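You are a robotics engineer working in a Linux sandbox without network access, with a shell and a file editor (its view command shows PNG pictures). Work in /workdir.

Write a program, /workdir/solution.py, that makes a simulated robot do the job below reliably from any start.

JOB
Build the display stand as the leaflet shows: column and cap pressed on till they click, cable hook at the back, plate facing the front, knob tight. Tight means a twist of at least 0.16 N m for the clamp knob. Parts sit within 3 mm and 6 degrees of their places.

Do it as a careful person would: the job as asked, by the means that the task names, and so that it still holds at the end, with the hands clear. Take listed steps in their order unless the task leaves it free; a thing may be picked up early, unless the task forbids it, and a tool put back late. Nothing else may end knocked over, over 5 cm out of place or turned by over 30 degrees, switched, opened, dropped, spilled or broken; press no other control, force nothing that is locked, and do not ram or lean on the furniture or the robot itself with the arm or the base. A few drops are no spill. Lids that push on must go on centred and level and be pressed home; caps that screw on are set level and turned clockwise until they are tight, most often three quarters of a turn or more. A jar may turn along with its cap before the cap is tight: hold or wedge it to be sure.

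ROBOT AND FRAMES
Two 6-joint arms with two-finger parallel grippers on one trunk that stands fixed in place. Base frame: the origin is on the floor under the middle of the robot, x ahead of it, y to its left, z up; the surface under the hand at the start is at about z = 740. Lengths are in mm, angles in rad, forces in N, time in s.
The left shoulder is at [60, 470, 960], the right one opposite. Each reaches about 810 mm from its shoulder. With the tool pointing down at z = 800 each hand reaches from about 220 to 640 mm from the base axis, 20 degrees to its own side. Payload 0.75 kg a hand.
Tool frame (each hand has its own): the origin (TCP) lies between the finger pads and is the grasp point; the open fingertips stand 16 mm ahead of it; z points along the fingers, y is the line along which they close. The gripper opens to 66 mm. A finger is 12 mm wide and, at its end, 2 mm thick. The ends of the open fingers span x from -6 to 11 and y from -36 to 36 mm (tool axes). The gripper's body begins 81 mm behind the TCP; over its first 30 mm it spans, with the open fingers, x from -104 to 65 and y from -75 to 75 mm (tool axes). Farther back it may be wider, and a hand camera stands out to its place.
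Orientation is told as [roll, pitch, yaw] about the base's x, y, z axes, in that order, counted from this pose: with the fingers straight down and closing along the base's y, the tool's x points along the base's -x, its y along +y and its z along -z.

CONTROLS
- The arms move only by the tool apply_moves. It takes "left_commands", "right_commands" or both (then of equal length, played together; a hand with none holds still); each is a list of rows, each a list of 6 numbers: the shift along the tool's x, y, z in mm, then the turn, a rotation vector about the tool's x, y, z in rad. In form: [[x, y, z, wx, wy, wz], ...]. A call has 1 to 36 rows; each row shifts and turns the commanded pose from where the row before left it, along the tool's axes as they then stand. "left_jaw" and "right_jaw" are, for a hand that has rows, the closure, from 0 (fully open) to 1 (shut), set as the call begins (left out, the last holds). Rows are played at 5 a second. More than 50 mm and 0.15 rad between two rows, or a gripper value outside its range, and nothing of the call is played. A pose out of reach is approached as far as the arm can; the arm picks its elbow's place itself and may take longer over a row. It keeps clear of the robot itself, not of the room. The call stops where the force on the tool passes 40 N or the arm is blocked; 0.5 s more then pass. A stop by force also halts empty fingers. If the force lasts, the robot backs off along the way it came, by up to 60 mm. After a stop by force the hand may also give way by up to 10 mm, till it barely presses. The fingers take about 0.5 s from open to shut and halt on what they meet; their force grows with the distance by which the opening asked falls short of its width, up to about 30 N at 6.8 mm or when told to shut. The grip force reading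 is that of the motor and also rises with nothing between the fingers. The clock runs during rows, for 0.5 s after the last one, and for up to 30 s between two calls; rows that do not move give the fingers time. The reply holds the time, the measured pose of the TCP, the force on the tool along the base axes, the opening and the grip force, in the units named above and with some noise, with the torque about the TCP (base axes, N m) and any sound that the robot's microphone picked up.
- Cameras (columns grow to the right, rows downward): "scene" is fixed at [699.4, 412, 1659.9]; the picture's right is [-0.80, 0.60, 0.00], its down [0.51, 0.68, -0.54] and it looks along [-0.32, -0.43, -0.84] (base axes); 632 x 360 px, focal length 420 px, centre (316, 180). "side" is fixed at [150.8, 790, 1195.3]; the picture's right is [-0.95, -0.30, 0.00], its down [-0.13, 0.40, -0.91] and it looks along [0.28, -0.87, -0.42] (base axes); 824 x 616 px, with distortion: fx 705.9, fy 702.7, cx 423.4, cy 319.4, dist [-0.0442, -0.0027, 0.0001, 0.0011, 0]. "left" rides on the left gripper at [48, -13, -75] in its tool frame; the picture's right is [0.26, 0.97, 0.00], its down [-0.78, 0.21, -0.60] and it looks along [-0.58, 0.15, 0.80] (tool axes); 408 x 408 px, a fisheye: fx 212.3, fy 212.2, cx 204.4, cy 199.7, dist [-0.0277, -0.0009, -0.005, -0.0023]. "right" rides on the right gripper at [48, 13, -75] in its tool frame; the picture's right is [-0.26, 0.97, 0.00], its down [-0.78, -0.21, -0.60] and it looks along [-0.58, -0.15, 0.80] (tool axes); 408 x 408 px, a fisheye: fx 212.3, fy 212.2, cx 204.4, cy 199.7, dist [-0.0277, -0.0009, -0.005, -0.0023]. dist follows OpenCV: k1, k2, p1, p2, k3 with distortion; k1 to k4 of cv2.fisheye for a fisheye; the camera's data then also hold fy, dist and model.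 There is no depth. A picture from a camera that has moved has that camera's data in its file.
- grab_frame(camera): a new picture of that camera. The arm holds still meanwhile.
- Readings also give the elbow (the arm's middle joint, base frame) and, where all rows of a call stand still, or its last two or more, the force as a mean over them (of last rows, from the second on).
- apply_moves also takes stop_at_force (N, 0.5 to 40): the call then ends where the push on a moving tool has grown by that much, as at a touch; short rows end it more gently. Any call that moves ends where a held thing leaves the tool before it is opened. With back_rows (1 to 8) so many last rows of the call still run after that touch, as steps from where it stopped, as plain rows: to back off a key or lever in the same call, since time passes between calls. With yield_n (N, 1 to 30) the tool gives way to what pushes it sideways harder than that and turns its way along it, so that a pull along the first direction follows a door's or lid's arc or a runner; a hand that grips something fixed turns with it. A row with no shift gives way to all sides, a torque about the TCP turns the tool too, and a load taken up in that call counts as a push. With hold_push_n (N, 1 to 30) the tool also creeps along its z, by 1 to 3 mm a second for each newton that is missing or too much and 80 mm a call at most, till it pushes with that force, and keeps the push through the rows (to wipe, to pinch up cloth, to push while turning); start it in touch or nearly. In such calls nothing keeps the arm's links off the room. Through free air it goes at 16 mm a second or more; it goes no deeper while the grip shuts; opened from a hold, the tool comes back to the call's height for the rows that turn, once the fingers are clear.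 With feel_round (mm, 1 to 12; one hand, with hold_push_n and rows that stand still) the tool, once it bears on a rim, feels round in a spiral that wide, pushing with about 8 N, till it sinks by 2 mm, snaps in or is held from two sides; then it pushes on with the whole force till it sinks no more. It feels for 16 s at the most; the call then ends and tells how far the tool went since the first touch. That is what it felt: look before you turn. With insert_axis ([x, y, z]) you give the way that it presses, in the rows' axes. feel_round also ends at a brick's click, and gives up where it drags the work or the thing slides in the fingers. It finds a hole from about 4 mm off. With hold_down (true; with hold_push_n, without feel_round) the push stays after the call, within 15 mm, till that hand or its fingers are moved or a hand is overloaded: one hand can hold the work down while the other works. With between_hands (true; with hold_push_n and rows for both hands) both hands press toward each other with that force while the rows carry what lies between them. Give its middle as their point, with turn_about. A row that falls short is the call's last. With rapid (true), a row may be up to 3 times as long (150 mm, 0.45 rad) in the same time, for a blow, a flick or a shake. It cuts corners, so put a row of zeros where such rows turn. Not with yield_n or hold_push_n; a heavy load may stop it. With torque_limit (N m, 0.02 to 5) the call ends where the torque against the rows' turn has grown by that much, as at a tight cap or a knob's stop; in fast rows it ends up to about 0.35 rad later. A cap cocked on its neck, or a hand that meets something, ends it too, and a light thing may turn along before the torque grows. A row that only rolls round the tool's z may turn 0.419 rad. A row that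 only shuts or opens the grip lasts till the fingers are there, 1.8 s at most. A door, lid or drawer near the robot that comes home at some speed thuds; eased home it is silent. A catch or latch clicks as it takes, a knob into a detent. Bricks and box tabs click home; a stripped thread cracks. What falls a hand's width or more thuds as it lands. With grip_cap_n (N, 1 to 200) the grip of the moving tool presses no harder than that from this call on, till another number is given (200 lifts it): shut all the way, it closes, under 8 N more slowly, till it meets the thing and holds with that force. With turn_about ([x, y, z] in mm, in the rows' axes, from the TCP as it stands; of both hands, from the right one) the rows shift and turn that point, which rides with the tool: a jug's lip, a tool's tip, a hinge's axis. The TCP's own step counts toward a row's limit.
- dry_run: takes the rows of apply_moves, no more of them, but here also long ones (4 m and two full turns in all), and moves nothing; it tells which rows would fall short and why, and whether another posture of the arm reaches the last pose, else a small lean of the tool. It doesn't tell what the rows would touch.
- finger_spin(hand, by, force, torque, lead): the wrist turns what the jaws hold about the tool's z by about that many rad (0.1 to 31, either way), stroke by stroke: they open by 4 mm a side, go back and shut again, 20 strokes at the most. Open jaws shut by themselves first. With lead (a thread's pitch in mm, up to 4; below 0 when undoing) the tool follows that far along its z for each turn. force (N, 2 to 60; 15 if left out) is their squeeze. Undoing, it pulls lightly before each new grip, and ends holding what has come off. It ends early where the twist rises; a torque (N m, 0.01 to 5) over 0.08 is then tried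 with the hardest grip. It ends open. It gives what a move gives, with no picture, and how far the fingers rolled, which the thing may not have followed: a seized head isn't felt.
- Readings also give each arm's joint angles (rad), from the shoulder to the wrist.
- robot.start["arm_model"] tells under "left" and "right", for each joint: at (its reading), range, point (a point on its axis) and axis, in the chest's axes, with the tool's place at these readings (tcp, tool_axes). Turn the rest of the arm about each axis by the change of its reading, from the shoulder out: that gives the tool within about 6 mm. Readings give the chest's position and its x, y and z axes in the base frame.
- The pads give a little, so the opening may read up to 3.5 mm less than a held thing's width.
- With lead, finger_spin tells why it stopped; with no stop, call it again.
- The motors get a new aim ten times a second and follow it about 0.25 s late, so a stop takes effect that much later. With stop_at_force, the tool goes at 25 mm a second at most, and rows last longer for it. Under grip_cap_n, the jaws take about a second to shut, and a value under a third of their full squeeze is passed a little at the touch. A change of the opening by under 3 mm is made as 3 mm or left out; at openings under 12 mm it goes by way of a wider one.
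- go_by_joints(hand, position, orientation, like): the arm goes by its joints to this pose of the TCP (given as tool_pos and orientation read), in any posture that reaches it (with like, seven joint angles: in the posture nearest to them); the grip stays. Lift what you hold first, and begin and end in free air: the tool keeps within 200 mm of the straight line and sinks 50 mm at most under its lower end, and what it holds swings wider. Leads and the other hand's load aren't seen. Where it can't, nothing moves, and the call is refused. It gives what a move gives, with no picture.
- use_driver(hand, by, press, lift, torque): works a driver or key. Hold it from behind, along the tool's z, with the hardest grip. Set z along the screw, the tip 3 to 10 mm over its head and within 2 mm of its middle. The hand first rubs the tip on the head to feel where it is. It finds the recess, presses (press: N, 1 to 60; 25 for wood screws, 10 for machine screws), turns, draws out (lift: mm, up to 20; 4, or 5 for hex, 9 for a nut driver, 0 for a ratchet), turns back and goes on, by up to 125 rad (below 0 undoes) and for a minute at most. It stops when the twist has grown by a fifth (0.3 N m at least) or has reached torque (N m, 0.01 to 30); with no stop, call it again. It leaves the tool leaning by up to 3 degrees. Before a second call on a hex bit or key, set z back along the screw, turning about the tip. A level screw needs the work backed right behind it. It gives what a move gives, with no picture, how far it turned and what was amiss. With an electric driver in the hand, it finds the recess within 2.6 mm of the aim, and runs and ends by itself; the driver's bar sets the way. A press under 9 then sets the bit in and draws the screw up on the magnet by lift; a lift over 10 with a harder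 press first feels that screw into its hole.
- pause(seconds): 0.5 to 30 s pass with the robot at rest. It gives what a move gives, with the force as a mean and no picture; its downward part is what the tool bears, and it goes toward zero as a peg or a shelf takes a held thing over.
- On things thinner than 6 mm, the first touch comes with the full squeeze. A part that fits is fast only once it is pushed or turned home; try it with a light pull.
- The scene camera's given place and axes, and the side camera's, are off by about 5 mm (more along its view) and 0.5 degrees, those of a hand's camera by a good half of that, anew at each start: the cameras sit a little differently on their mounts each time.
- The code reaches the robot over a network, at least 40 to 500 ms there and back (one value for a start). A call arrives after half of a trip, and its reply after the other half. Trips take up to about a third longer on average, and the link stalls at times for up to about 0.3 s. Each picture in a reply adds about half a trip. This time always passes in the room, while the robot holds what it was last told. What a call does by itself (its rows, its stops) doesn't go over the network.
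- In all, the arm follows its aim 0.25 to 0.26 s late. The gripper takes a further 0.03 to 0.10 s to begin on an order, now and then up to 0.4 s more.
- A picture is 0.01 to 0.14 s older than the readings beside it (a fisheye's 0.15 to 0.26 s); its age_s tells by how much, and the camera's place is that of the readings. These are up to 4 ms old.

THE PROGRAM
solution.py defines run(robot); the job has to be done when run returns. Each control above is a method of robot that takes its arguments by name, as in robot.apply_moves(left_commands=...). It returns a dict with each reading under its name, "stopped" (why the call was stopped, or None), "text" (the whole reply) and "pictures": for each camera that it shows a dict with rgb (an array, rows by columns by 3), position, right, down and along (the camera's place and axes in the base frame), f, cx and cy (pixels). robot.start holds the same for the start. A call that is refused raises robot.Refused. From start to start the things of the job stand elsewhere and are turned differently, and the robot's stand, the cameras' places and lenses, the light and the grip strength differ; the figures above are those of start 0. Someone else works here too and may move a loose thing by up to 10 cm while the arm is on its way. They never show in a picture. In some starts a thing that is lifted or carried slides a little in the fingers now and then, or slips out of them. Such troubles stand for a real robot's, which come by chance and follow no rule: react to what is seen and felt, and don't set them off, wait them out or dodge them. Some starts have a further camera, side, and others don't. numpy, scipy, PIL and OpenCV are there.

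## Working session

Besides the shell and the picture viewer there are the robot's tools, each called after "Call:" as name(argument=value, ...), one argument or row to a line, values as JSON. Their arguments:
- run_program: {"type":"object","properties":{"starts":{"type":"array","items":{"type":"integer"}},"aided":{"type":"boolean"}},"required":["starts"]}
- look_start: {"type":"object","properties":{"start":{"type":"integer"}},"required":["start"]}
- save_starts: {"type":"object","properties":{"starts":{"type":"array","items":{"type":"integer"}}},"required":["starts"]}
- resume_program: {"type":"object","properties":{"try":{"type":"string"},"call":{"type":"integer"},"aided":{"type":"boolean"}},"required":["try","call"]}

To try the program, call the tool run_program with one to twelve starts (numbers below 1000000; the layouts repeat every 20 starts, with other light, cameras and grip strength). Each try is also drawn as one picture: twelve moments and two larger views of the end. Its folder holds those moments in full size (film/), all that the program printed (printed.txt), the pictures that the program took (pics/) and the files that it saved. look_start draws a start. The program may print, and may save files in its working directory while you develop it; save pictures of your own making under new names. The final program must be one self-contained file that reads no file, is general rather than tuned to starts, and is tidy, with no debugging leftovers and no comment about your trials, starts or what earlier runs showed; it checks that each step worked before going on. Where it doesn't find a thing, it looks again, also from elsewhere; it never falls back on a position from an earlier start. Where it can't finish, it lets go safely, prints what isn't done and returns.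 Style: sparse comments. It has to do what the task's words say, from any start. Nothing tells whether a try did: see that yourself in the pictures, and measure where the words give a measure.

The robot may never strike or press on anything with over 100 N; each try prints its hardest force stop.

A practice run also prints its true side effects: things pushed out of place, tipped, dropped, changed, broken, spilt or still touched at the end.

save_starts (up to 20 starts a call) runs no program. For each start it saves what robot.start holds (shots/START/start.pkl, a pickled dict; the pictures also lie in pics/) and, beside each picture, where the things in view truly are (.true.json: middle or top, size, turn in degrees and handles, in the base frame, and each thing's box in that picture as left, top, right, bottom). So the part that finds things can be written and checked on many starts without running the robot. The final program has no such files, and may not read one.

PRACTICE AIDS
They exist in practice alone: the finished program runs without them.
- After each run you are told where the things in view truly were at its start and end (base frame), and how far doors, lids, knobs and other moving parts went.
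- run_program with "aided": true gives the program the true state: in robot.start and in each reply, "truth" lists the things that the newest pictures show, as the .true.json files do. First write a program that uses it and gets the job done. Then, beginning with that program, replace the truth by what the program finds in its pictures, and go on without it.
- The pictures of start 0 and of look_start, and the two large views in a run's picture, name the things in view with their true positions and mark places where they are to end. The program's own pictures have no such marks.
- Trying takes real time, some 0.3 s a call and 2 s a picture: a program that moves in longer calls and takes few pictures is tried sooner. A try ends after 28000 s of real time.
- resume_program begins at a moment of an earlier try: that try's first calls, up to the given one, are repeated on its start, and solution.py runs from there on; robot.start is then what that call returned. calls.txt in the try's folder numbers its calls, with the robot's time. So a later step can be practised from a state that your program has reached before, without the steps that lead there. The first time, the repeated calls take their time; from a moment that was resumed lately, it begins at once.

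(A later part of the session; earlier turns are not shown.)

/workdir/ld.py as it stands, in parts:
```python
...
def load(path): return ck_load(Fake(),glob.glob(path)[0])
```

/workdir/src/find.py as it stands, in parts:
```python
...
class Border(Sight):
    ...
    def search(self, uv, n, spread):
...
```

```bash
cd /workdir; for s in 5 13 14; do echo "=========== $s"; grep -v " learn " runs/025_start$s/printed.txt | awk '/== cap/{f=1} f' | head -90 | cut -c1-190; done
```

```text
=========== 5
[282] == cap real 2858 sim 676
[282]   reach left cap at (353.6,167.6,747.3 y-132.6 t1.8) tilt 30 q [ 0.57  0.63  1.79  0.64  0.91 -2.25] true[354.0, 167.0, 757.0] y-223 t0 mine[353. 168. 756.]
[285]     refit cap 0.87 moved [-0.3 -0.3 0.5 -1.7 -0.2 -0.0]
[287]     refit cap 0.84 moved [-0.3 0.1 0.1 -0.1 -0.0 -0.1]
[287]     settle 1.0 in 0 calls [-1.1 -0.5 -0.6 0.0 -0.2 0.3]
[290]     settle 0.7 in 2 calls [-0.8 0.2 -0.7 0.4 -0.4 0.4]
[291]     grip 0 -> 35.9
[293]     refit cap 0.64 moved [0.8 -0.1 -0.2 -0.4 -2.1 -0.3]
[293]   picked width 35.9 off [0.3 -0.1 1.1 0.4 -1.8 -0.0]
[293] == cap real 2952 sim 715
[293]   install cap left low 0 entry 6 tilt 28
[295]     refit cap 0.60 moved [0.1 -0.0 -0.0 -0.1 -0.1 -0.1]
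[295]     refit foot 0.85 moved [-0.4 -0.5 -0.1 -0.0 -0.0 0.0]
[295]      on seat [-0.7 3.4 16.6 0.5 0.6 0.2]
[298]     settle 1.7 in 3 calls [0.3 1.6 0.8 -0.2 0.2 -0.1]
[299]     feel
[300]    >> the left tool went since the first touch: [-0.8, 0.3, -5.2]
[300]    >> stopped in row 2 (left hand): it sank and bears again, or is held from two sides; the commanded pose is now the measured one
[301]     refit cap 0.72 moved [0.0 -0.0 0.3 -0.1 1.0 -0.1]
[301]      on seat [-0.1 -0.0 -1.4 0.0 -0.6 -0.1]
[303]     exert 10 d [ 0.5  0.3 -1.2] F [-1.3, 2.9, 9.1]
[304]    >> heard: snap
[304]     exert 15 d [ 0.5  0.2 -2.5] F [1.4, -3.0, 17.4]
[307]     grip 50 -> 49.9
[307]     withdraw left
[308] == cap real 3181 sim 755
[310]     refit foot 0.91 moved [-0.0 -0.0 -0.1 -0.0 0.0 0.0]
[310]     seen on post cap 0.64 (-0.1,0.2,193.8 y0.4 t0.2) true[354.0, -91.0, 963.0] y-148 t0 mine[353. -90. 965.]
The cap is on.
[310] == knob real 3189 sim 757
[310]   reach right knob at (446.5,-312.7,747.7 y-167.2 t1.3) tilt 1 q [ 0.41  0.56  1.8  -0.06  0.8   0.22] true[447.0, -313.0, 756.0] y-181 t0 mine[ 447. -313.  756.]
[313]     refit knob 0.58 moved [-0.3 -0.1 0.2 -0.3 1.1 -0.0]
[315]     refit knob 0.57 moved [-0.5 -0.1 0.0 -0.0 0.1 -0.0]
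[316]     settle 1.8 in 1 calls [0.3 1.8 0.2 -0.3 0.2 -0.1]
[317]     settle 0.8 in 0 calls [-0.3 0.8 0.2 -0.0 0.1 0.0]
[318]     grip 0 -> 29.3
[320]     refit knob 0.73 moved [-1.0 -0.2 -0.1 -0.2 -0.5 1.2]
[320]   picked width 29.3 off [-0.7 -0.0 0.0 -0.1 0.4 -0.1]
[320] == knob real 3247 sim 780
[320]   install knob right low 0 entry 14 tilt 1
[322]     refit knob 0.62 moved [0.0 -0.1 0.5 0.0 0.8 0.6]
[322]     refit foot 0.89 moved [0.3 0.2 0.0 0.0 0.0 -0.2]
[322]      on seat [1.2 3.1 28.8 0.4 -0.3 0.2]
[325]     settle 3.0 in 3 calls [1.1 -0.5 -5.3 0.4 0.2 0.3]
[327]     refit knob 0.65 moved [-0.6 -0.1 0.5 -0.1 -0.7 0.3]
[327]      on seat [-1.2 0.3 8.1 0.2 -0.1 0.0]
[329]     grip 43 -> 42.6
[329]     withdraw right
[330] == knob real 3344 sim 803
[332]     refit foot 0.89 moved [0.1 0.1 -0.1 -0.0 0.0 0.1]
[332]     seen on post knob 0.76 (70.4,0.4,74.4 y-0.0 t0.2) true[416.0, -54.0, 946.0] y-140 t2 mine[415. -53. 948.]
Trouble: the right arm cannot reach that far.
[332] == knob real 3357 sim 807
[334]     refit foot 0.87 moved [-0.0 -0.0 -0.0 0.0 -0.0 -0.0]
[334]     seen on post knob 0.76 (70.3,0.2,74.5 y-0.0 t0.3) true[416.0, -54.0, 946.0] y-140 t2 mine[415. -53. 948.]
Trouble: the right arm cannot reach that far.
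[334] == knob real 3373 sim 812
[336]     refit foot 0.89 moved [-0.3 -0.2 0.1 -0.0 0.0 0.1]
[336]     seen on post knob 0.79 (70.1,0.1,74.5 y-0.0 t0.2) true[416.0, -54.0, 946.0] y-140 t2 mine[415. -53. 948.]
Trouble: the right arm cannot reach that far.
[336] == knob real 3385 sim 817
[338]     refit foot 0.84 moved [0.1 0.1 -0.1 0.0 -0.0 -0.1]
[338]     seen on post knob 0.77 (70.0,-0.0,74.5 y-0.0 t0.3) true[416.0, -54.0, 946.0] y-140 t2 mine[415. -53. 948.]
Trouble: the right arm cannot reach that far.
[338] == knob real 3398 sim 821
[340]     refit foot 0.87 moved [-0.1 0.0 -0.1 -0.0 -0.0 -0.0]
[340]     seen on post knob 0.76 (70.1,-0.1,74.4 y0.0 t0.1) true[416.0, -54.0, 946.0] y-140 t2 mine[415. -53. 948.]
Trouble: the right arm cannot reach that far.
[340] == knob real 3414 sim 827
[342]     refit foot 0.86 moved [-0.3 0.1 -0.2 0.0 -0.0 -0.1]
[342]     seen on post knob 0.76 (70.1,0.1,73.0 y0.0 t0.1) true[416.0, -54.0, 946.0] y-140 t2 mine[415. -53. 948.]
Trouble: the right arm cannot reach that far.
[342] == knob real 3432 sim 833
[344]     refit foot 0.80 moved [-0.6 -0.1 -0.1 0.0 0.1 -0.2]
[344]     seen on post knob 0.75 (70.0,0.0,68.5 y-0.0 t0.3) true[416.0, -54.0, 946.0] y-140 t2 mine[416. -53. 947.]
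Trouble: the left arm cannot reach that far.
[345] == knob real 3462 sim 846
[347]     refit foot 0.48 moved [1.0 0.3 -0.6 -0.0 0.0 -0.5]
[347]     seen on post knob 0.00 (70.0,0.0,68.5 y-0.0 t0.3) true[416.0, -54.0, 946.0] y-140 t2 mine[419. -49. 962.]
[349]     refit foot 0.00 moved [0.0 0.0 0.0 0.0 0.0 0.0]
Trouble: the foot is not where it was.
[349]   find_again foot
[352]     refit foot 0.00 moved [0.0 0.0 0.0 -0.0 0.0 0.0]
[354]     anchor True
[356]     anchor True
[358]     anchor True
[360]     anchor True
[362]     anchor True
[364]     anchor True
[366]     anchor True
=========== 13
[332] == cap real 3385 sim 797
[332]   reach left cap at (414.9,126.3,747.9 y-169.9 t0.0) tilt 37 q [ 1.03  0.69  1.74 -1.04  0.74  1.93] true[408.0, 123.0, 757.0] y-260 t0 mine[415. 126. 757.]
[335]     refit cap 0.87 moved [-0.8 0.1 0.0 0.0 -0.0 0.3]
[337]     refit cap 0.79 moved [-0.2 -0.2 -0.0 -0.0 0.0 0.0]
[337]     settle 1.7 in 0 calls [1.4 1.3 0.4 -0.2 0.0 0.1]
[338]     settle 0.9 in 0 calls [-0.6 -0.1 0.6 -0.0 -0.1 0.1]
[339]     grip 0 -> 35.9
[341]     refit cap 0.58 moved [-0.3 0.1 0.0 0.1 -0.2 -0.1]
[341]   picked width 35.9 off [0.3 -0.1 -0.3 0.2 0.2 0.1]
[341] == cap real 3463 sim 832
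[341]   install cap left low 0 entry 6 tilt 37
[343]     refit cap 0.68 moved [1.5 -0.0 -5.7 0.1 3.2 -0.2]
[343]     refit foot 0.72 moved [0.2 0.1 -0.1 -0.0 -0.0 0.1]
[343]      on seat [0.3 1.8 15.0 -0.3 2.8 -0.3]
[346]     settle 2.4 in 3 calls [2.5 -0.4 0.3 -0.1 0.8 0.1]
[347]     feel
[348]    >> the left tool went since the first touch: [-1.9, 2.9, -5.2]
[349]     refit cap 0.74 moved [0.4 0.0 0.2 0.1 -1.6 0.0]
[349]      on seat [1.3 0.0 -2.0 -0.0 0.4 -0.3]
[351]    >> heard: snap
[351]     exert 10 d [ 1.5 -0.  -3.5] F [-3.6, 0.6, 16.6]
[354]     grip 50 -> 49.9
[354]     withdraw left
[355] == cap real 3785 sim 879
[357]     refit foot 0.82 moved [0.2 0.3 -0.3 -0.1 0.0 -0.2]
[357]     seen on post cap 0.00 (0.0,0.0,194.0 y0.0 t0.0) true[390.0, -108.0, 963.0] y15 t0 mine[ 396. -103.  972.]
[360]     refit foot 0.78 moved [-1.0 -2.3 -0.3 0.2 -0.1 -0.5]
[360]     seen on post cap 0.00 (0.0,0.0,194.0 y0.0 t0.0) true[390.0, -108.0, 963.0] y15 t0 mine[ 396. -107.  987.]
[362]     refit foot 0.46 moved [-3.4 9.1 -1.4 0.3 -0.3 0.9]
[362]     seen on post cap 0.00 (0.0,0.0,194.0 y0.0 t0.0) true[390.0, -108.0, 963.0] y15 t0 mine[ 389.  -99. 1038.]
Trouble: the cap is not on its post.
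[362] == cap real 3849 sim 901
[362]   seek cap
[362] == cap real 3849 sim 901
[364]     refit foot 0.00 moved [0.0 0.0 0.0 0.0 -0.0 -0.0]
Trouble: the foot is not where it was.
[364]   find_again foot
[367]     refit foot 0.00 moved [0.0 0.0 0.0 0.0 0.0 0.0]
[369]     anchor True
[371]     anchor True
[373]     anchor True
[375]     anchor True
[377]     anchor True
[379]     anchor True
[381]     anchor True
[383]     anchor True
[385]     anchor True
[387]     anchor True
[389]     anchor True
[391]     anchor True
[391]   find ['foot'] 12 views; missing []
[391] == cap real 4059 sim 970
[393]     refit foot 0.85 moved [0.1 0.2 -0.0 -0.0 -0.0 0.0]
[393]     seen on post cap 0.54 (-0.2,-0.1,193.8 y0.3 t0.2) true[390.0, -108.0, 963.0] y15 t0 mine[ 397. -105.  965.]
[393]   press_with_tips cap
[393]   reach right cap at (396.8,-105.1,955.8 y14.8 t0.2) tilt 0 q [ 0.85  0.52  1.09 -0.09  1.57  0.55] true[390.0, -108.0, 963.0] y15 t0 mine[ 397. -105.  965.]
[395]     refit foot 0.84 moved [-0.1 -0.1 -0.0 -0.0 -0.0 -0.0]
[397]     refit foot 0.83 moved [-0.2 -0.1 -0.0 -0.0 -0.0 -0.0]
[397]     settle 1.2 in 0 calls [0.3 1.1 1.1 0.4 0.4 -0.1]
[399]     exert 10 d [-2.   1.4  3.6] F [-4.2, -3.3, 15.4]
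[400]     exert 15 d [-4.   3.   3.1] F [-1.2, 0.2, 24.4]
[401]     exert 19 d [-4.   2.9  3.2] F [-2.3, -2.8, 28.9]
[402]     exert 22 d [-3.9  2.8  3.3] F [-4.2, -4.7, 32.2]
[403]    >> stopped in row 2 (right hand): the force on the tool passed its limit at 42 N (the readings are from after the stop); the commanded pose is now the measured one
[403]     exert 25 d [-3.8  4.3  3.6] F [0.6, 1.0, 0.1]
[404]     withdraw right
[405] == cap real 4223 sim 1006
[407]     refit foot 0.87 moved [0.2 0.1 0.0 0.0 0.0 -0.1]
[407]     seen on post cap 0.66 (-0.2,-0.1,193.7 y-0.2 t0.4) true[390.0, -108.0, 963.0] y15 t0 mine[ 397. -105.  965.]
[407]   press_with_tips cap
[407]   reach right cap at (396.9,-105.4,955.7 y14.2 t0.3) tilt 0 q [ 0.86  0.52  1.08 -0.09  1.57 -1.  ] true[390.0, -108.0, 963.0] y15 t0 mine[ 397. -105.  965.]
[409]     refit foot 0.86 moved [0.2 -0.2 -0.0 -0.0 -0.0 0.1]
[411]     refit foot 0.85 moved [-0.1 0.2 0.0 0.0 0.0 -0.0]
[411]     settle 1.6 in 0 calls [0.4 -0.5 2.9 -0.1 0.1 -0.2]
[413]     exert 10 d [-0.3  0.7  3.7] F [0.1, 1.9, 16.7]
[414]     exert 15 d [-2.6  2.2  3.6] F [-2.7, -2.0, 21.5]
[415]     exert 19 d [-2.6  2.1  3.7] F [-3.1, -1.1, 27.3]
[416]     exert 22 d [-2.5  2.1  3.7] F [-4.7, -3.5, 32.0]
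[417]     exert 25 d [-2.3  2.1  3.8] F [-7.1, -7.7, 32.1]
[418]     exert 28 d [-2.3  2.1  3.9] F [-7.0, -8.3, 36.3]
[419]    >> stopped in row 2 (right hand): the force on the tool passed its limit at 41 N (the readings are from after the stop); the commanded pose is now the measured one
[419]     exert 31 d [-2.8  2.4  3.7] F [-0.4, -0.7, 1.1]
[420]     withdraw right
[421] == cap real 4383 sim 1037
[423]     refit foot 0.81 moved [-0.0 0.3 -0.0 0.0 0.0 0.2]
[423]     seen on post cap 0.71 (-0.1,-0.2,193.6 y0.2 t0.1) true[390.0, -108.0, 963.0] y15 t0 mine[ 397. -105.  964.]
[423]   press_with_tips cap
[423]   reach right cap at (396.8,-104.9,955.5 y14.8 t0.1) tilt 17 q [ 0.92  0.33  1.42 -0.29  1.19  0.69] true[390.0, -108.0, 963.0] y15 t0 mine[ 397. -105.  964.]
[425]     refit foot 0.88 moved [-0.0 -0.2 0.0 -0.0 0.0 -0.1]
[427]     refit foot 0.88 moved [0.1 0.1 0.0 -0.0 0.0 -0.1]
=========== 14
[386] == cap real 3321 sim 829
[386]   reach left cap at (445.9,160.9,747.8 y-103.3 t0.0) tilt 0 q [0.66 0.75 1.43 0.03 0.95 0.42] true[448.0, 160.0, 757.0] y77 t0 mine[446. 161. 757.]
[389]     refit cap 0.92 moved [0.4 0.3 0.2 0.0 0.0 -0.1]
[391]     refit cap 0.91 moved [-0.3 -0.8 0.0 -0.0 0.0 0.0]
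[392]     settle 0.8 in 1 calls [0.1 -0.4 1.4 -0.1 -0.1 0.0]
[394]     settle 0.4 in 1 calls [0.4 -0.0 0.2 0.3 0.1 0.1]
[395]     grip 0 -> 35.9
[397]     refit cap 0.87 moved [-0.0 0.0 0.0 -1.7 0.1 0.1]
[397]   picked width 35.9 off [-0.7 -0.0 -0.2 -0.1 1.7 -0.2]
[397] == cap real 3404 sim 861
[397]   put (443.1,100.5,748.0 y-135.0 t0.0)
[399]     refit cap 0.88 moved [-0.0 -0.1 0.0 -0.5 0.0 0.0]
[400]     settle 0.6 in 0 calls [-0.5 0.3 -0.0 -0.1 -0.1 0.2]
[403]     grip 50 -> 49.8
[403]     withdraw left
[404] == cap real 3449 sim 876
[404]   reach right cap at (443.4,100.4,748.0 y-135.1 t0.0) tilt 30 q [ 1.    1.14  0.71 -0.11  0.78  0.31] true[444.0, 99.0, 801.0] y45 t1 mine[443. 100. 757.]
[407]     refit cap 0.88 moved [0.6 0.8 -0.1 -0.0 0.0 -0.1]
[409]     refit cap 0.83 moved [-0.8 0.1 0.1 0.0 -0.1 0.0]
[410]     settle 0.9 in 1 calls [1.0 -0.0 1.3 0.2 0.1 -0.2]
[411]     settle 1.0 in 0 calls [-0.5 -0.8 0.1 0.3 0.2 0.2]
[412]     grip 0 -> 35.9
[414]     refit cap 0.68 moved [0.2 -0.1 0.3 -0.1 -1.5 0.1]
[414]   picked width 35.9 off [1.6 0.1 -0.7 -0.2 1.7 -0.0]
[414] == cap real 3504 sim 898
[414]   install cap right low 0 entry 6 tilt 32
[416]     refit cap 0.71 moved [0.3 -0.0 0.2 -0.1 -0.5 0.2]
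[416]     refit foot 0.83 moved [0.1 0.1 0.1 -0.0 0.0 -0.0]
[416]      on seat [3.8 -1.7 25.3 -1.0 0.0 0.3]
[417]     settle 0.9 in 1 calls [0.9 0.2 -0.2 -0.4 -0.0 -0.1]
[419]     refit cap 0.74 moved [0.3 -0.0 0.2 -0.1 -0.4 0.1]
[419]      on seat [-0.0 -0.3 2.3 0.0 -0.2 0.1]
[421]     exert 10 d [-0.2  0.6 -0.4] F [1.9, 1.1, 11.7]
[422]     exert 15 d [-0.3  0.4 -0.9] F [-1.0, 0.4, 18.6]
[423]     exert 19 d [-0.3  0.4 -1.3] F [-0.6, 0.0, 21.8]
[424]     exert 22 d [-0.2  0.6 -1.6] F [-2.8, -0.4, 25.7]
[425]    >> heard: snap
[425]     exert 25 d [-0.1  0.7 -2.6] F [0.8, -0.1, 28.3]
[428]     grip 50 -> 50.0
[428]     withdraw right
[429] == cap real 3657 sim 925
[431]     refit foot 0.88 moved [0.1 -0.3 -0.1 0.0 0.0 -0.2]
[431]     seen on post cap 0.61 (0.1,0.2,193.7 y-0.5 t0.1) true[504.0, -161.0, 963.0] y30 t0 mine[ 503. -160.  965.]
The cap is on.
[431] == knob real 3667 sim 927
[431]   reach right knob at (554.6,-324.3,747.8 y-160.9 t0.1) tilt 0 q [ 0.27  0.81  1.3   0.04  1.04 -0.06] true[555.0, -325.0, 756.0] y-180 t0 mine[ 555. -324.  756.]
[433]     refit knob 0.66 moved [0.1 0.0 0.1 0.0 0.1 0.0]
[435]     refit knob 0.61 moved [0.0 0.0 0.0 0.0 0.0 0.0]
[436]     settle 2.2 in 1 calls [1.4 1.0 2.7 -0.3 0.0 -0.1]
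[438]     settle 1.6 in 1 calls [-0.2 1.5 0.2 -0.4 -0.5 -0.2]
[439]     grip 0 -> 28.6
[441]     refit knob 0.78 moved [-0.8 -0.2 0.2 0.1 -0.4 1.3]
[441]   picked width 28.6 off [-0.1 0.0 -0.3 0.2 1.0 0.1]
[441] == knob real 3720 sim 946
[441]   install knob right low 0 entry 14 tilt 2
[443]     refit knob 0.75 moved [0.0 -0.0 -0.0 0.1 0.0 0.2]
[443]     refit foot 0.85 moved [-0.1 0.1 -0.0 0.0 -0.0 0.0]
[443]      on seat [0.7 2.5 32.1 1.1 0.7 -0.2]
[446]     settle 1.4 in 3 calls [0.6 -0.9 -1.5 0.2 0.2 0.3]
[447]     feel
[448]    >> the right tool went since the first touch: [-0.9, 1.5, -5.5]
[448]    >> stopped in row 2 (right hand): it sank and bears again, or is held from two sides; the commanded pose is now the measured one
[449]     refit knob 0.77 moved [0.3 0.0 0.1 0.1 -0.7 0.1]
[449]      on seat [-0.2 -1.3 7.1 0.9 0.2 -0.0]
[451]     grip 43 -> 42.7
[451]     withdraw right
[452] == knob real 3892 sim 975
[454]     refit foot 0.91 moved [-0.1 -0.1 -0.0 0.0 -0.0 0.0]
[454]     seen on post knob 0.79 (70.0,-0.2,71.7 y0.0 t0.5) true[468.0, -98.0, 946.0] y-172 t2 mine[468. -98. 945.]
Trouble: the right arm cannot reach that far.
[454] == knob real 3908 sim 979
[456]     refit foot 0.90 moved [0.0 -0.1 -0.1 -0.0 -0.0 0.1]
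[456]     seen on post knob 0.80 (70.0,-0.2,71.6 y0.0 t0.5) true[468.0, -98.0, 946.0] y-172 t2 mine[468. -98. 945.]
Trouble: the right arm cannot reach that far.
[456] == knob real 3924 sim 984
[458]     refit foot 0.90 moved [-0.0 0.0 -0.0 0.0 -0.0 0.0]
[458]     seen on post knob 0.80 (70.0,-0.2,71.7 y0.0 t0.6) true[468.0, -98.0, 946.0] y-172 t2 mine[468. -98. 945.]
Trouble: the right arm cannot reach that far.
[458] == knob real 3938 sim 988
[460]     refit foot 0.88 moved [0.1 -0.2 -0.1 -0.0 -0.0 -0.1]
[460]     seen on post knob 0.82 (70.1,-0.1,71.6 y0.0 t0.4) true[468.0, -98.0, 946.0] y-172 t2 mine[468. -98. 946.]
Trouble: the right arm cannot reach that far.
[460] == knob real 3952 sim 993
[462]     refit foot 0.82 moved [-1.0 -0.2 -0.2 -0.0 -0.0 -0.2]
[462]     seen on post knob 0.82 (70.0,0.0,71.4 y-0.0 t0.6) true[468.0, -98.0, 946.0] y-172 t2 mine[468. -98. 945.]
Trouble: the right arm cannot reach that far.
[462] == knob real 3965 sim 996
[464]     refit foot 0.71 moved [-0.8 -1.2 -0.2 -0.0 0.0 -0.1]
[464]     seen on post knob 0.64 (69.9,0.0,71.3 y-0.0 t0.3) true[468.0, -98.0, 946.0] y-172 t2 mine[468. -97. 946.]
Trouble: the right arm cannot reach that far.
```

```bash
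cd /workdir; cat runs/*/printed.txt | grep -o "heard.*" | sort | uniq -c | sort -rn | head; grep -h -A14 "press_with_tips" runs/025_start{2,3,7,16,19,14,5}/printed.txt | grep -v learn | cut -c1-170 | head -60; python3 - <<'E'
import json,glob
for f in sorted(glob.glob('shots/0/**/*.true.json',recursive=True))[:1]:
    d=json.load(open(f))
    for t in (d if isinstance(d,list) else d.get('things',d)): print(t)
E
```

```text
     23 heard: snap
      7 heard: thud
      3 heard: thud']
      1 heard: pop
[362]   press_with_tips cap
[362]   reach right cap at (493.9,-52.2,960.6 y-146.9 t2.9) tilt 23 q [ 0.8   0.63  0.9  -0.13  1.25  0.22] true[491.0, -52.0, 968.0] y-58 t17 mine[494. -52. 970.]
[365]     refit foot 0.92 moved [0.1 0.2 0.1 -0.0 0.0 0.0]
[367]     refit foot 0.86 moved [0.4 0.1 0.2 -0.0 0.0 0.2]
[367]     settle 2.1 in 0 calls [-1.8 1.3 -0.6 0.1 0.1 0.3]
[369]     exert 10 d [ 1.  -1.1  2.1] F [-0.9, -2.1, 16.2]
[370]     exert 15 d [ 1.1 -1.2  2. ] F [-2.6, -4.1, 20.6]
[371]     exert 19 d [ 1.4 -1.3  2. ] F [-1.7, -0.5, 30.9]
[372]     exert 22 d [ 1.5 -1.2  2. ] F [-2.1, -1.9, 34.7]
[373]     exert 25 d [ 1.6 -1.2  1.8] F [-2.8, -3.1, 38.0]
[374]    >> stopped in row 2 (right hand): the force on the tool passed its limit at 41 N (the readings are from after the stop); the commanded pose is now the measured o
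[374]     exert 28 d [ 3.9 -4.6  2.3] F [-3.3, -2.4, -1.2]
--
[421]   press_with_tips cap
[421]   reach left cap at (494.1,-51.9,955.9 y-147.2 t0.6) tilt 41 q [ 0.88  0.72  0.88  0.08  0.81 -0.18] true[492.0, -52.0, 968.0] y-58 t17 mine[494. -52. 965.]
[424]     refit foot 0.90 moved [-0.3 -0.3 0.0 -0.0 0.0 0.0]
[426]     refit foot 0.81 moved [0.1 -0.6 -0.0 -0.0 0.0 0.1]
[426]     settle 2.5 in 0 calls [1.4 2.1 1.8 -0.1 0.6 0.5]
[428]    >> heard: snap
[428]     exert 10 d [2.1 1.5 3.1] F [-5.0, 8.0, 16.1]
[429]     withdraw left
[430] == cap real 4024 sim 1038
[432]     refit foot 0.88 moved [0.0 0.3 -0.0 -0.0 -0.0 -0.3]
[432]     seen on post cap 0.55 (0.1,-0.0,193.9 y0.3 t0.4) true[494.0, -57.0, 963.0] y-58 t0 mine[494. -52. 965.]
{'name': 'display stand foot', 'centre': [402.0, -68.0, 776.0], 'size': [207.0, 180.0, 56.0], 'yaw': -7.0, 'tilt': 0, 'foot_top_z': [748.0, 804.0], 'box': [39, 45, 142, 161]}
{'name': 'column boot', 'centre': [535.0, 130.0, 758.0], 'size': [56.0, 56.0, 20.0], 'yaw': -90.0, 'tilt': 0, 'foot_top_z': [748.0, 768.0], 'box': [150, 184, 180, 213]}
{'name': 'cable clip', 'centre': [433.0, 117.0, 755.0], 'size': [47.0, 75.0, 14.0], 'yaw': -69.0, 'tilt': 0, 'foot_top_z': [748.0, 762.0], 'box': [152, 133, 181, 172]}
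{'name': 'height spacer', 'centre': [416.0, 352.0, 757.0], 'size': [45.0, 45.0, 35.0], 'yaw': 164.0, 'tilt': 0, 'foot_top_z': [740.0, 775.0], 'box': [267, 163, 299, 187]}
{'name': 'height spacer', 'centre': [306.0, 333.0, 757.0], 'size': [45.0, 45.0, 35.0], 'yaw': -41.0, 'tilt': 0, 'foot_top_z': [740.0, 775.0], 'box': [280, 111, 316, 149]}
{'name': 'stand arm', 'centre': [398.0, -435.0, 779.0], 'size': [49.0, 108.0, 79.0], 'yaw': -146.0, 'tilt': 0, 'foot_top_z': [740.0, 819.0], 'box': [-14, 89, 5, 126]}
{'name': 'swivel washer', 'centre': [535.0, -325.0, 758.0], 'size': [26.0, 26.0, 5.0], 'yaw': -90.0, 'tilt': 0, 'foot_top_z': [756.0, 761.0]}
{'name': 'mounting plate', 'centre': [512.0, -230.0, 799.0], 'size': [92.0, 61.0, 92.0], 'yaw': -90.0, 'tilt': 3, 'foot_top_z': [751.0, 846.0], 'box': [-4, 136, 44, 175]}
{'name': 'stand column', 'centre': [540.0, 230.0, 848.0], 'size': [36.0, 36.0, 200.0], 'yaw': -90.0, 'tilt': 0, 'foot_top_z': [748.0, 948.0], 'box': [195, 202, 225, 295]}
{'name': 'clamp knob', 'centre': [437.0, -308.0, 756.0], 'size': [32.0, 32.0, 17.0], 'yaw': 61.0, 'tilt': 0, 'foot_top_z': [748.0, 765.0], 'box': [4, 115, 18, 133]}
{'name': 'column cap', 'centre': [356.0, 153.0, 757.0], 'size': [37.0, 37.0, 18.0], 'yaw': 5.0, 'tilt': 0, 'foot_top_z': [748.0, 766.0], 'box': [186, 110, 211, 135]}
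{'name': 'cream parts board', 'centre': [445.0, -40.0, 774.0], 'size': [640.0, 300.0, 68.0], 'yaw': -90.0, 'tilt': 0, 'foot_top_z': [740.0, 808.0], 'box': [-18, 15, 277, 229]}
{'name': 'display stand leaflet', 'centre': [715.0, -40.0, 873.0], 'size': [420.0, 193.0, 265.0], 'yaw': -90.0, 'tilt': 0, 'foot_top_z': [740.0, 1005.0], 'box': [15, 209, 180, 352]}
```

```bash
cd /workdir; python3 - <<'E'
import glob,re,collections
D=collections.defaultdict(list)
for f in sorted(glob.glob('runs/02[2-5]_start*/printed.txt')):
    kind=None; last=None
    for l in open(f):
        m=re.search(r'reach (\w+) (\w+) at \(([^)]*)\) tilt (\d+)',l)
        if m: kind=m[2]; tl=m[4]; z=m[3].split()[0].split(',')[2]
        m=re.search(r'settle ([\d.]+) in (\d+) calls (\[.*\])',l)
        if m: last=m
        if 'grip 0 ->' in l and kind and last:
            D[kind].append(f"{f.split('/')[1][4:]} z{z} t{tl} e{last[1]} n{last[2]} {last[3]} w{l.split()[-1]}"); kind=None
for k in ('washer','clip','cap','knob','boot'):
    print(k); print('\n'.join('  '+x for x in D[k]))
E
```

```text
washer
  start13 z752.5 t10 e1.0 n0 [1.0 -0.0 0.9 -0.2 0.0 0.1] w24.6
  start14 z754.3 t15 e1.3 n0 [-1.1 -0.3 -1.8 0.2 -0.2 0.2] w23.1
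  start16 z754.0 t3 e1.2 n0 [0.6 1.0 -0.4 -0.2 0.0 0.1] w23.7
  start3 z753.8 t11 e3.3 n3 [-2.4 1.8 -3.1 -0.8 -0.6 0.3] w23.0
  start3 z762.1 t24 e3.6 n3 [1.5 1.1 -3.7 -0.0 0.3 -0.6] w0.0
  start5 z753.8 t8 e1.5 n0 [-1.3 0.9 -0.1 -0.2 0.3 0.0] w24.8
  start7 z753.8 t10 e0.8 n0 [0.2 -0.8 -0.1 -0.1 0.2 -0.0] w24.9
clip
  start13 z747.7 t0 e1.5 n0 [0.3 -0.4 2.9 0.0 0.2 -0.1] w46.0
  start13 z748.1 t30 e2.8 n3 [-3.3 0.9 -2.0 -0.3 -0.6 0.1] w46.0
  start14 z748.2 t7 e1.5 n3 [-0.2 -1.3 1.1 0.2 -0.2 0.0] w45.7
  start14 z747.7 t8 e1.5 n3 [-0.3 1.3 1.1 0.1 -0.2 0.3] w45.7
  start16 z747.8 t0 e1.6 n0 [-0.9 -1.1 0.9 0.1 -0.2 -0.1] w45.8
  start16 z748.0 t30 e1.0 n0 [0.4 0.9 -0.4 0.2 0.4 0.2] w45.8
  start2 z746.9 t11 e1.5 n0 [1.1 -1.1 0.1 -0.1 -0.1 -0.4] w46.1
  start3 z747.8 t45 e1.0 n2 [-1.1 0.4 -0.0 -0.2 -0.4 0.2] w45.8
  start5 z747.1 t12 e2.2 n3 [1.4 -0.0 3.4 0.2 -0.0 -0.8] w45.8
  start7 z747.7 t7 e1.4 n0 [-1.4 -0.1 -1.1 0.0 -0.2 0.1] w45.9
  start7 z748.1 t37 e1.5 n2 [-0.5 1.4 -0.2 -0.2 -0.3 -0.3] w45.9
cap
  start13 z747.9 t37 e0.9 n0 [-0.6 -0.1 0.6 -0.0 -0.1 0.1] w35.9
  start14 z747.8 t0 e0.4 n1 [0.4 -0.0 0.2 0.3 0.1 0.1] w35.9
  start14 z748.0 t30 e1.0 n0 [-0.5 -0.8 0.1 0.3 0.2 0.2] w35.9
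  start16 z748.0 t30 e0.4 n0 [-0.0 -0.4 0.1 0.2 0.0 0.2] w35.8
  start5 z747.3 t30 e0.7 n2 [-0.8 0.2 -0.7 0.4 -0.4 0.4] w35.9
  start7 z747.9 t53 e1.4 n0 [1.7 -0.1 -0.2 0.1 0.4 -0.0] w35.7
knob
  start14 z747.8 t0 e1.6 n1 [-0.2 1.5 0.2 -0.4 -0.5 -0.2] w28.6
  start16 z747.5 t2 e1.2 n2 [-0.3 -1.1 -0.3 0.3 -0.0 -0.3] w30.2
  start5 z747.7 t1 e0.8 n0 [-0.3 0.8 0.2 -0.0 0.1 0.0] w29.3
  start7 z747.7 t2 e0.8 n0 [-0.0 0.8 0.3 -0.2 0.3 -0.2] w30.0
boot
  start13 z747.7 t37 e1.3 n0 [-0.3 -1.3 -0.3 -0.0 0.2 -0.4] w53.4
  start14 z747.9 t22 e1.0 n0 [0.3 0.7 1.2 -0.2 0.2 0.1] w53.7
  start14 z748.1 t38 e1.0 n0 [0.2 0.9 0.4 -0.2 0.1 0.1] w53.6
  start16 z747.9 t37 e0.5 n0 [0.4 0.2 -0.3 0.2 0.1 0.1] w53.6
  start2 z747.8 t53 e0.9 n1 [0.5 0.8 0.2 -0.3 -0.2 0.3] w54.1
  start3 z747.8 t45 e1.2 n0 [-0.3 -1.1 -0.2 0.2 0.0 -0.3] w53.5
  start5 z746.9 t8 e1.4 n0 [-1.2 0.3 0.7 -0.1 0.1 -0.3] w52.7
  start5 z748.0 t37 e0.4 n0 [-0.1 -0.3 -0.0 0.1 0.4 -0.3] w53.3
  start7 z748.0 t37 e1.5 n0 [0.4 -1.1 -1.0 -0.2 0.2 -0.3] w53.4
```

```bash
cd /workdir; cat show.py; python3 show.py 025_start13 395 397; ls runs/025_start13/film | head -20
```

```text
import sys,glob,cv2,numpy as np
from undist import sheet
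d=sorted(glob.glob(f'runs/{sys.argv[1]}*'))[0]; F=sorted(glob.glob(d+'/v*.jpg'))
if len(sys.argv)==2: print(' '.join(f.split('/')[-1][1:-4] for f in F)); sys.exit()
ims=[]
for a in sys.argv[2:]:
    f=[x for x in F if x.split('/')[-1].startswith('v%04d'%int(a))][0]; im=cv2.imread(f)[...,::-1].copy()
    cv2.putText(im,f.split('/')[-1][1:-4],(5,20),0,0.6,(255,255,0),2); ims.append(im)
n=1 if len(ims)==1 else 2 if len(ims)<=4 else 3
if len(ims)>2: ims=[cv2.resize(i,None,fx=.8 if n==2 else .6,fy=.8 if n==2 else .6,interpolation=cv2.INTER_AREA) for i in ims]
sheet(ims,n,'pics/a.png')
00_0s.png
01_46s.png
02_137s.png
03_190s.png
04_310s.png
05_445s.png
06_692s.png
07_966s.png
08_1198s.png
09_1399s.png
10_1729s.png
11_1961s.png
```

View /workdir/pics/a.png

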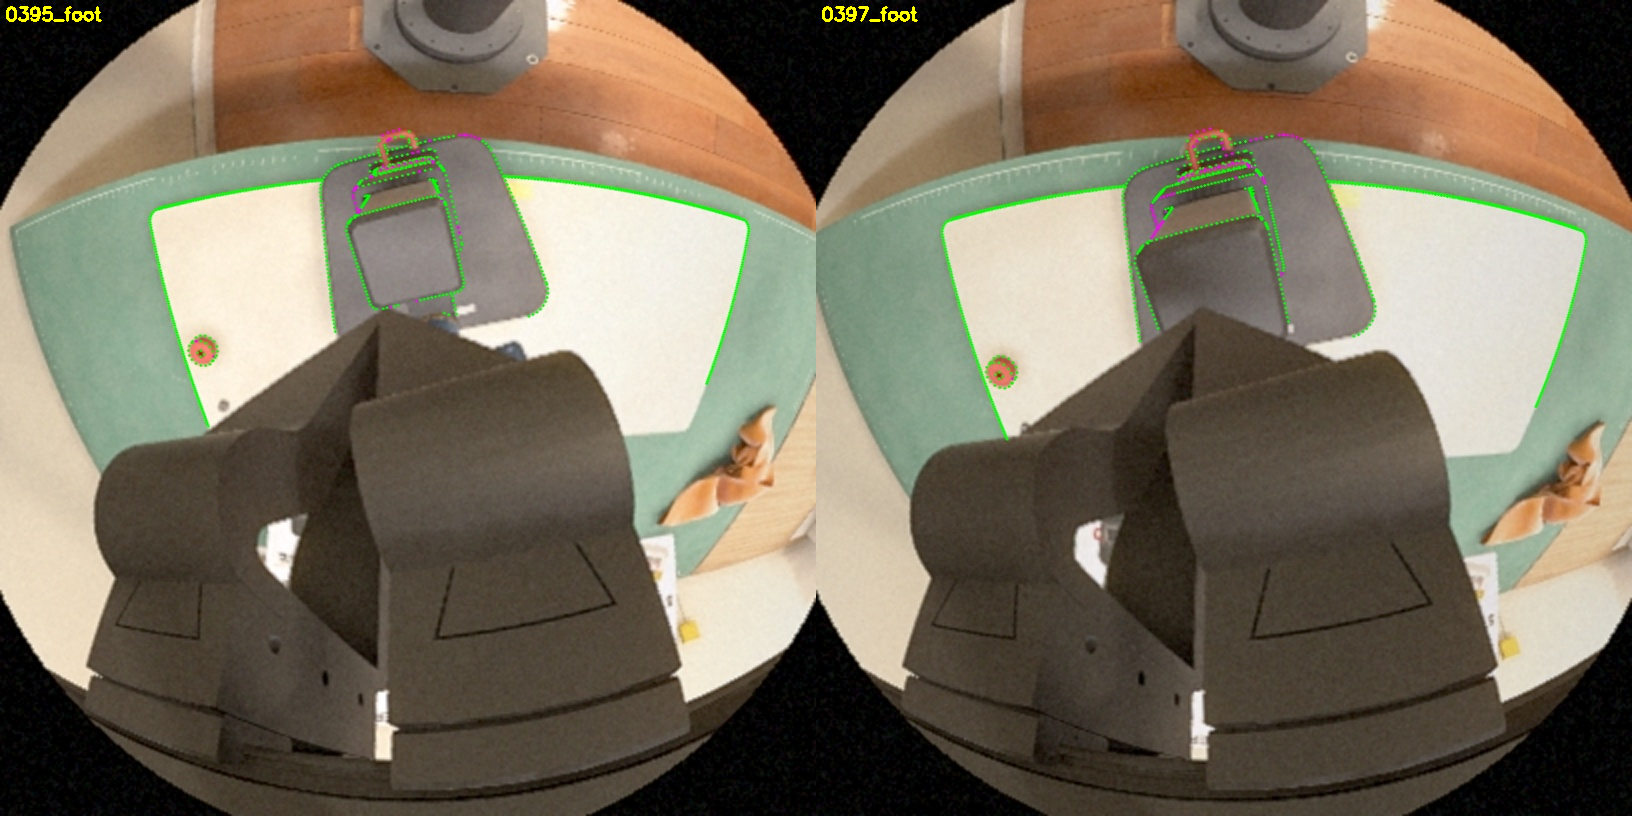

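```bash
cd /workdir; for s in 2 3 5 7 13 14 16 19; do echo "=== $s"; grep -n -E "Trouble|thud|pop|is on\.|Giving|STOPPED" runs/025_start$s/printed.txt | cut -c1-120 | awk -F: '{$1="";print}' | uniq -c | tr '\n' ';' | sed 's/  */ /g'; echo; done
```

```text
=== 2
 1 Trouble the fingers did not get round the column.; 1 The column is on.; 1 The boot is on.; 1 The clip is on.; 1 Trouble the spacer slipped out of the fingers.; 1 Trouble the fingers did not shut on the spacer.; 1 The spacer is on.; 1 Trouble the fingers did not shut on the spacer.; 1 Trouble the spacer is not on its post.; 1 Trouble the fingers did not shut on the spacer.; 1 Trouble the foot is not where it was.; 1 Trouble the spacer is not on its post.; 1 The spacer is on.; 1 Trouble the fingers did not get round the arm.; 1 Trouble the arm is not where it was.; 1 STOPPED too many troubles;
=== 3
 1 Trouble the column is not where it was.; 1 The column is on.; 1 The boot is on.; 1 The clip is on.; 2 The spacer is on.; 1 The arm is on.; 1 [210] >> heard thud; 1 Trouble the washer slipped out of the fingers.; 1 [211] >> heard thud; 1 Trouble the washer is not on its post.; 2 Trouble the washer is not where it was.; 1 Trouble the fingers did not get round the washer.; 2 Trouble the washer is not where it was.; 1 Trouble the fingers did not shut on the washer.; 1 Trouble the washer is not where it was.; 1 STOPPED too many troubles;
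=== 5
 1 The column is on.; 1 The boot is on.; 1 The clip is on.; 2 The spacer is on.; 1 The arm is on.; 1 The washer is on.; 1 The plate is on.; 1 The cap is on.; 6 Trouble the right arm cannot reach that far.; 1 Trouble the left arm cannot reach that far.; 1 Trouble the foot is not where it was.; 2 Trouble the right arm cannot reach that far.; 1 STOPPED too many troubles;
=== 7
 1 The column is on.; 1 The boot is on.; 1 The clip is on.; 1 Trouble the spacer slipped out of the fingers.; 1 Trouble the spacer is not on its post.; 2 The spacer is on.; 1 The arm is on.; 1 The washer is on.; 1 The plate is on.; 2 Trouble the foot is not where it was.; 1 Trouble the foot cannot be looked at.; 1 Trouble the foot is not where it was.; 1 The cap is on.; 1 The knob is on.;
=== 13
 1 The column is on.; 1 The boot is on.; 1 The clip is on.; 2 The spacer is on.; 1 Trouble the arm is not where it was.; 1 The arm is on.; 1 Trouble the washer has swung round in the fingers.; 1 The washer is on.; 1 Trouble the plate has swung round in the fingers.; 1 The plate is on.; 1 Trouble the cap is not on its post.; 1 Trouble the foot is not where it was.; 1 Trouble the cap has shifted.; 1 Trouble the foot is not where it was.; 1 Trouble the cap has shifted.; 1 Trouble the foot is not where it was.; 1 Giving up it did not work after many tries. Not done cap, knob.;
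=== 14
 1 The column is on.; 1 The boot is on.; 1 [225] >> heard thud; 1 The clip is on.; 2 The spacer is on.; 1 The arm is on.; 1 The washer is on.; 1 The plate is on.; 1 The cap is on.; 6 Trouble the right arm cannot reach that far.; 1 Trouble the left arm cannot reach that far.; 1 Trouble the foot is not where it was.; 2 Trouble the right arm cannot reach that far.; 1 STOPPED too many troubles;
=== 16
 1 The column is on.; 1 The boot is on.; 1 The clip is on.; 2 The spacer is on.; 1 The arm is on.; 1 The washer is on.; 1 The plate is on.; 1 The cap is on.; 1 Trouble the plate has shifted.; 1 Trouble the foot is not where it was.; 1 The knob is on.;
=== 19
 1 The column is on.; 10 Trouble neither hand can get at the boot.; 1 STOPPED too many troubles;
```

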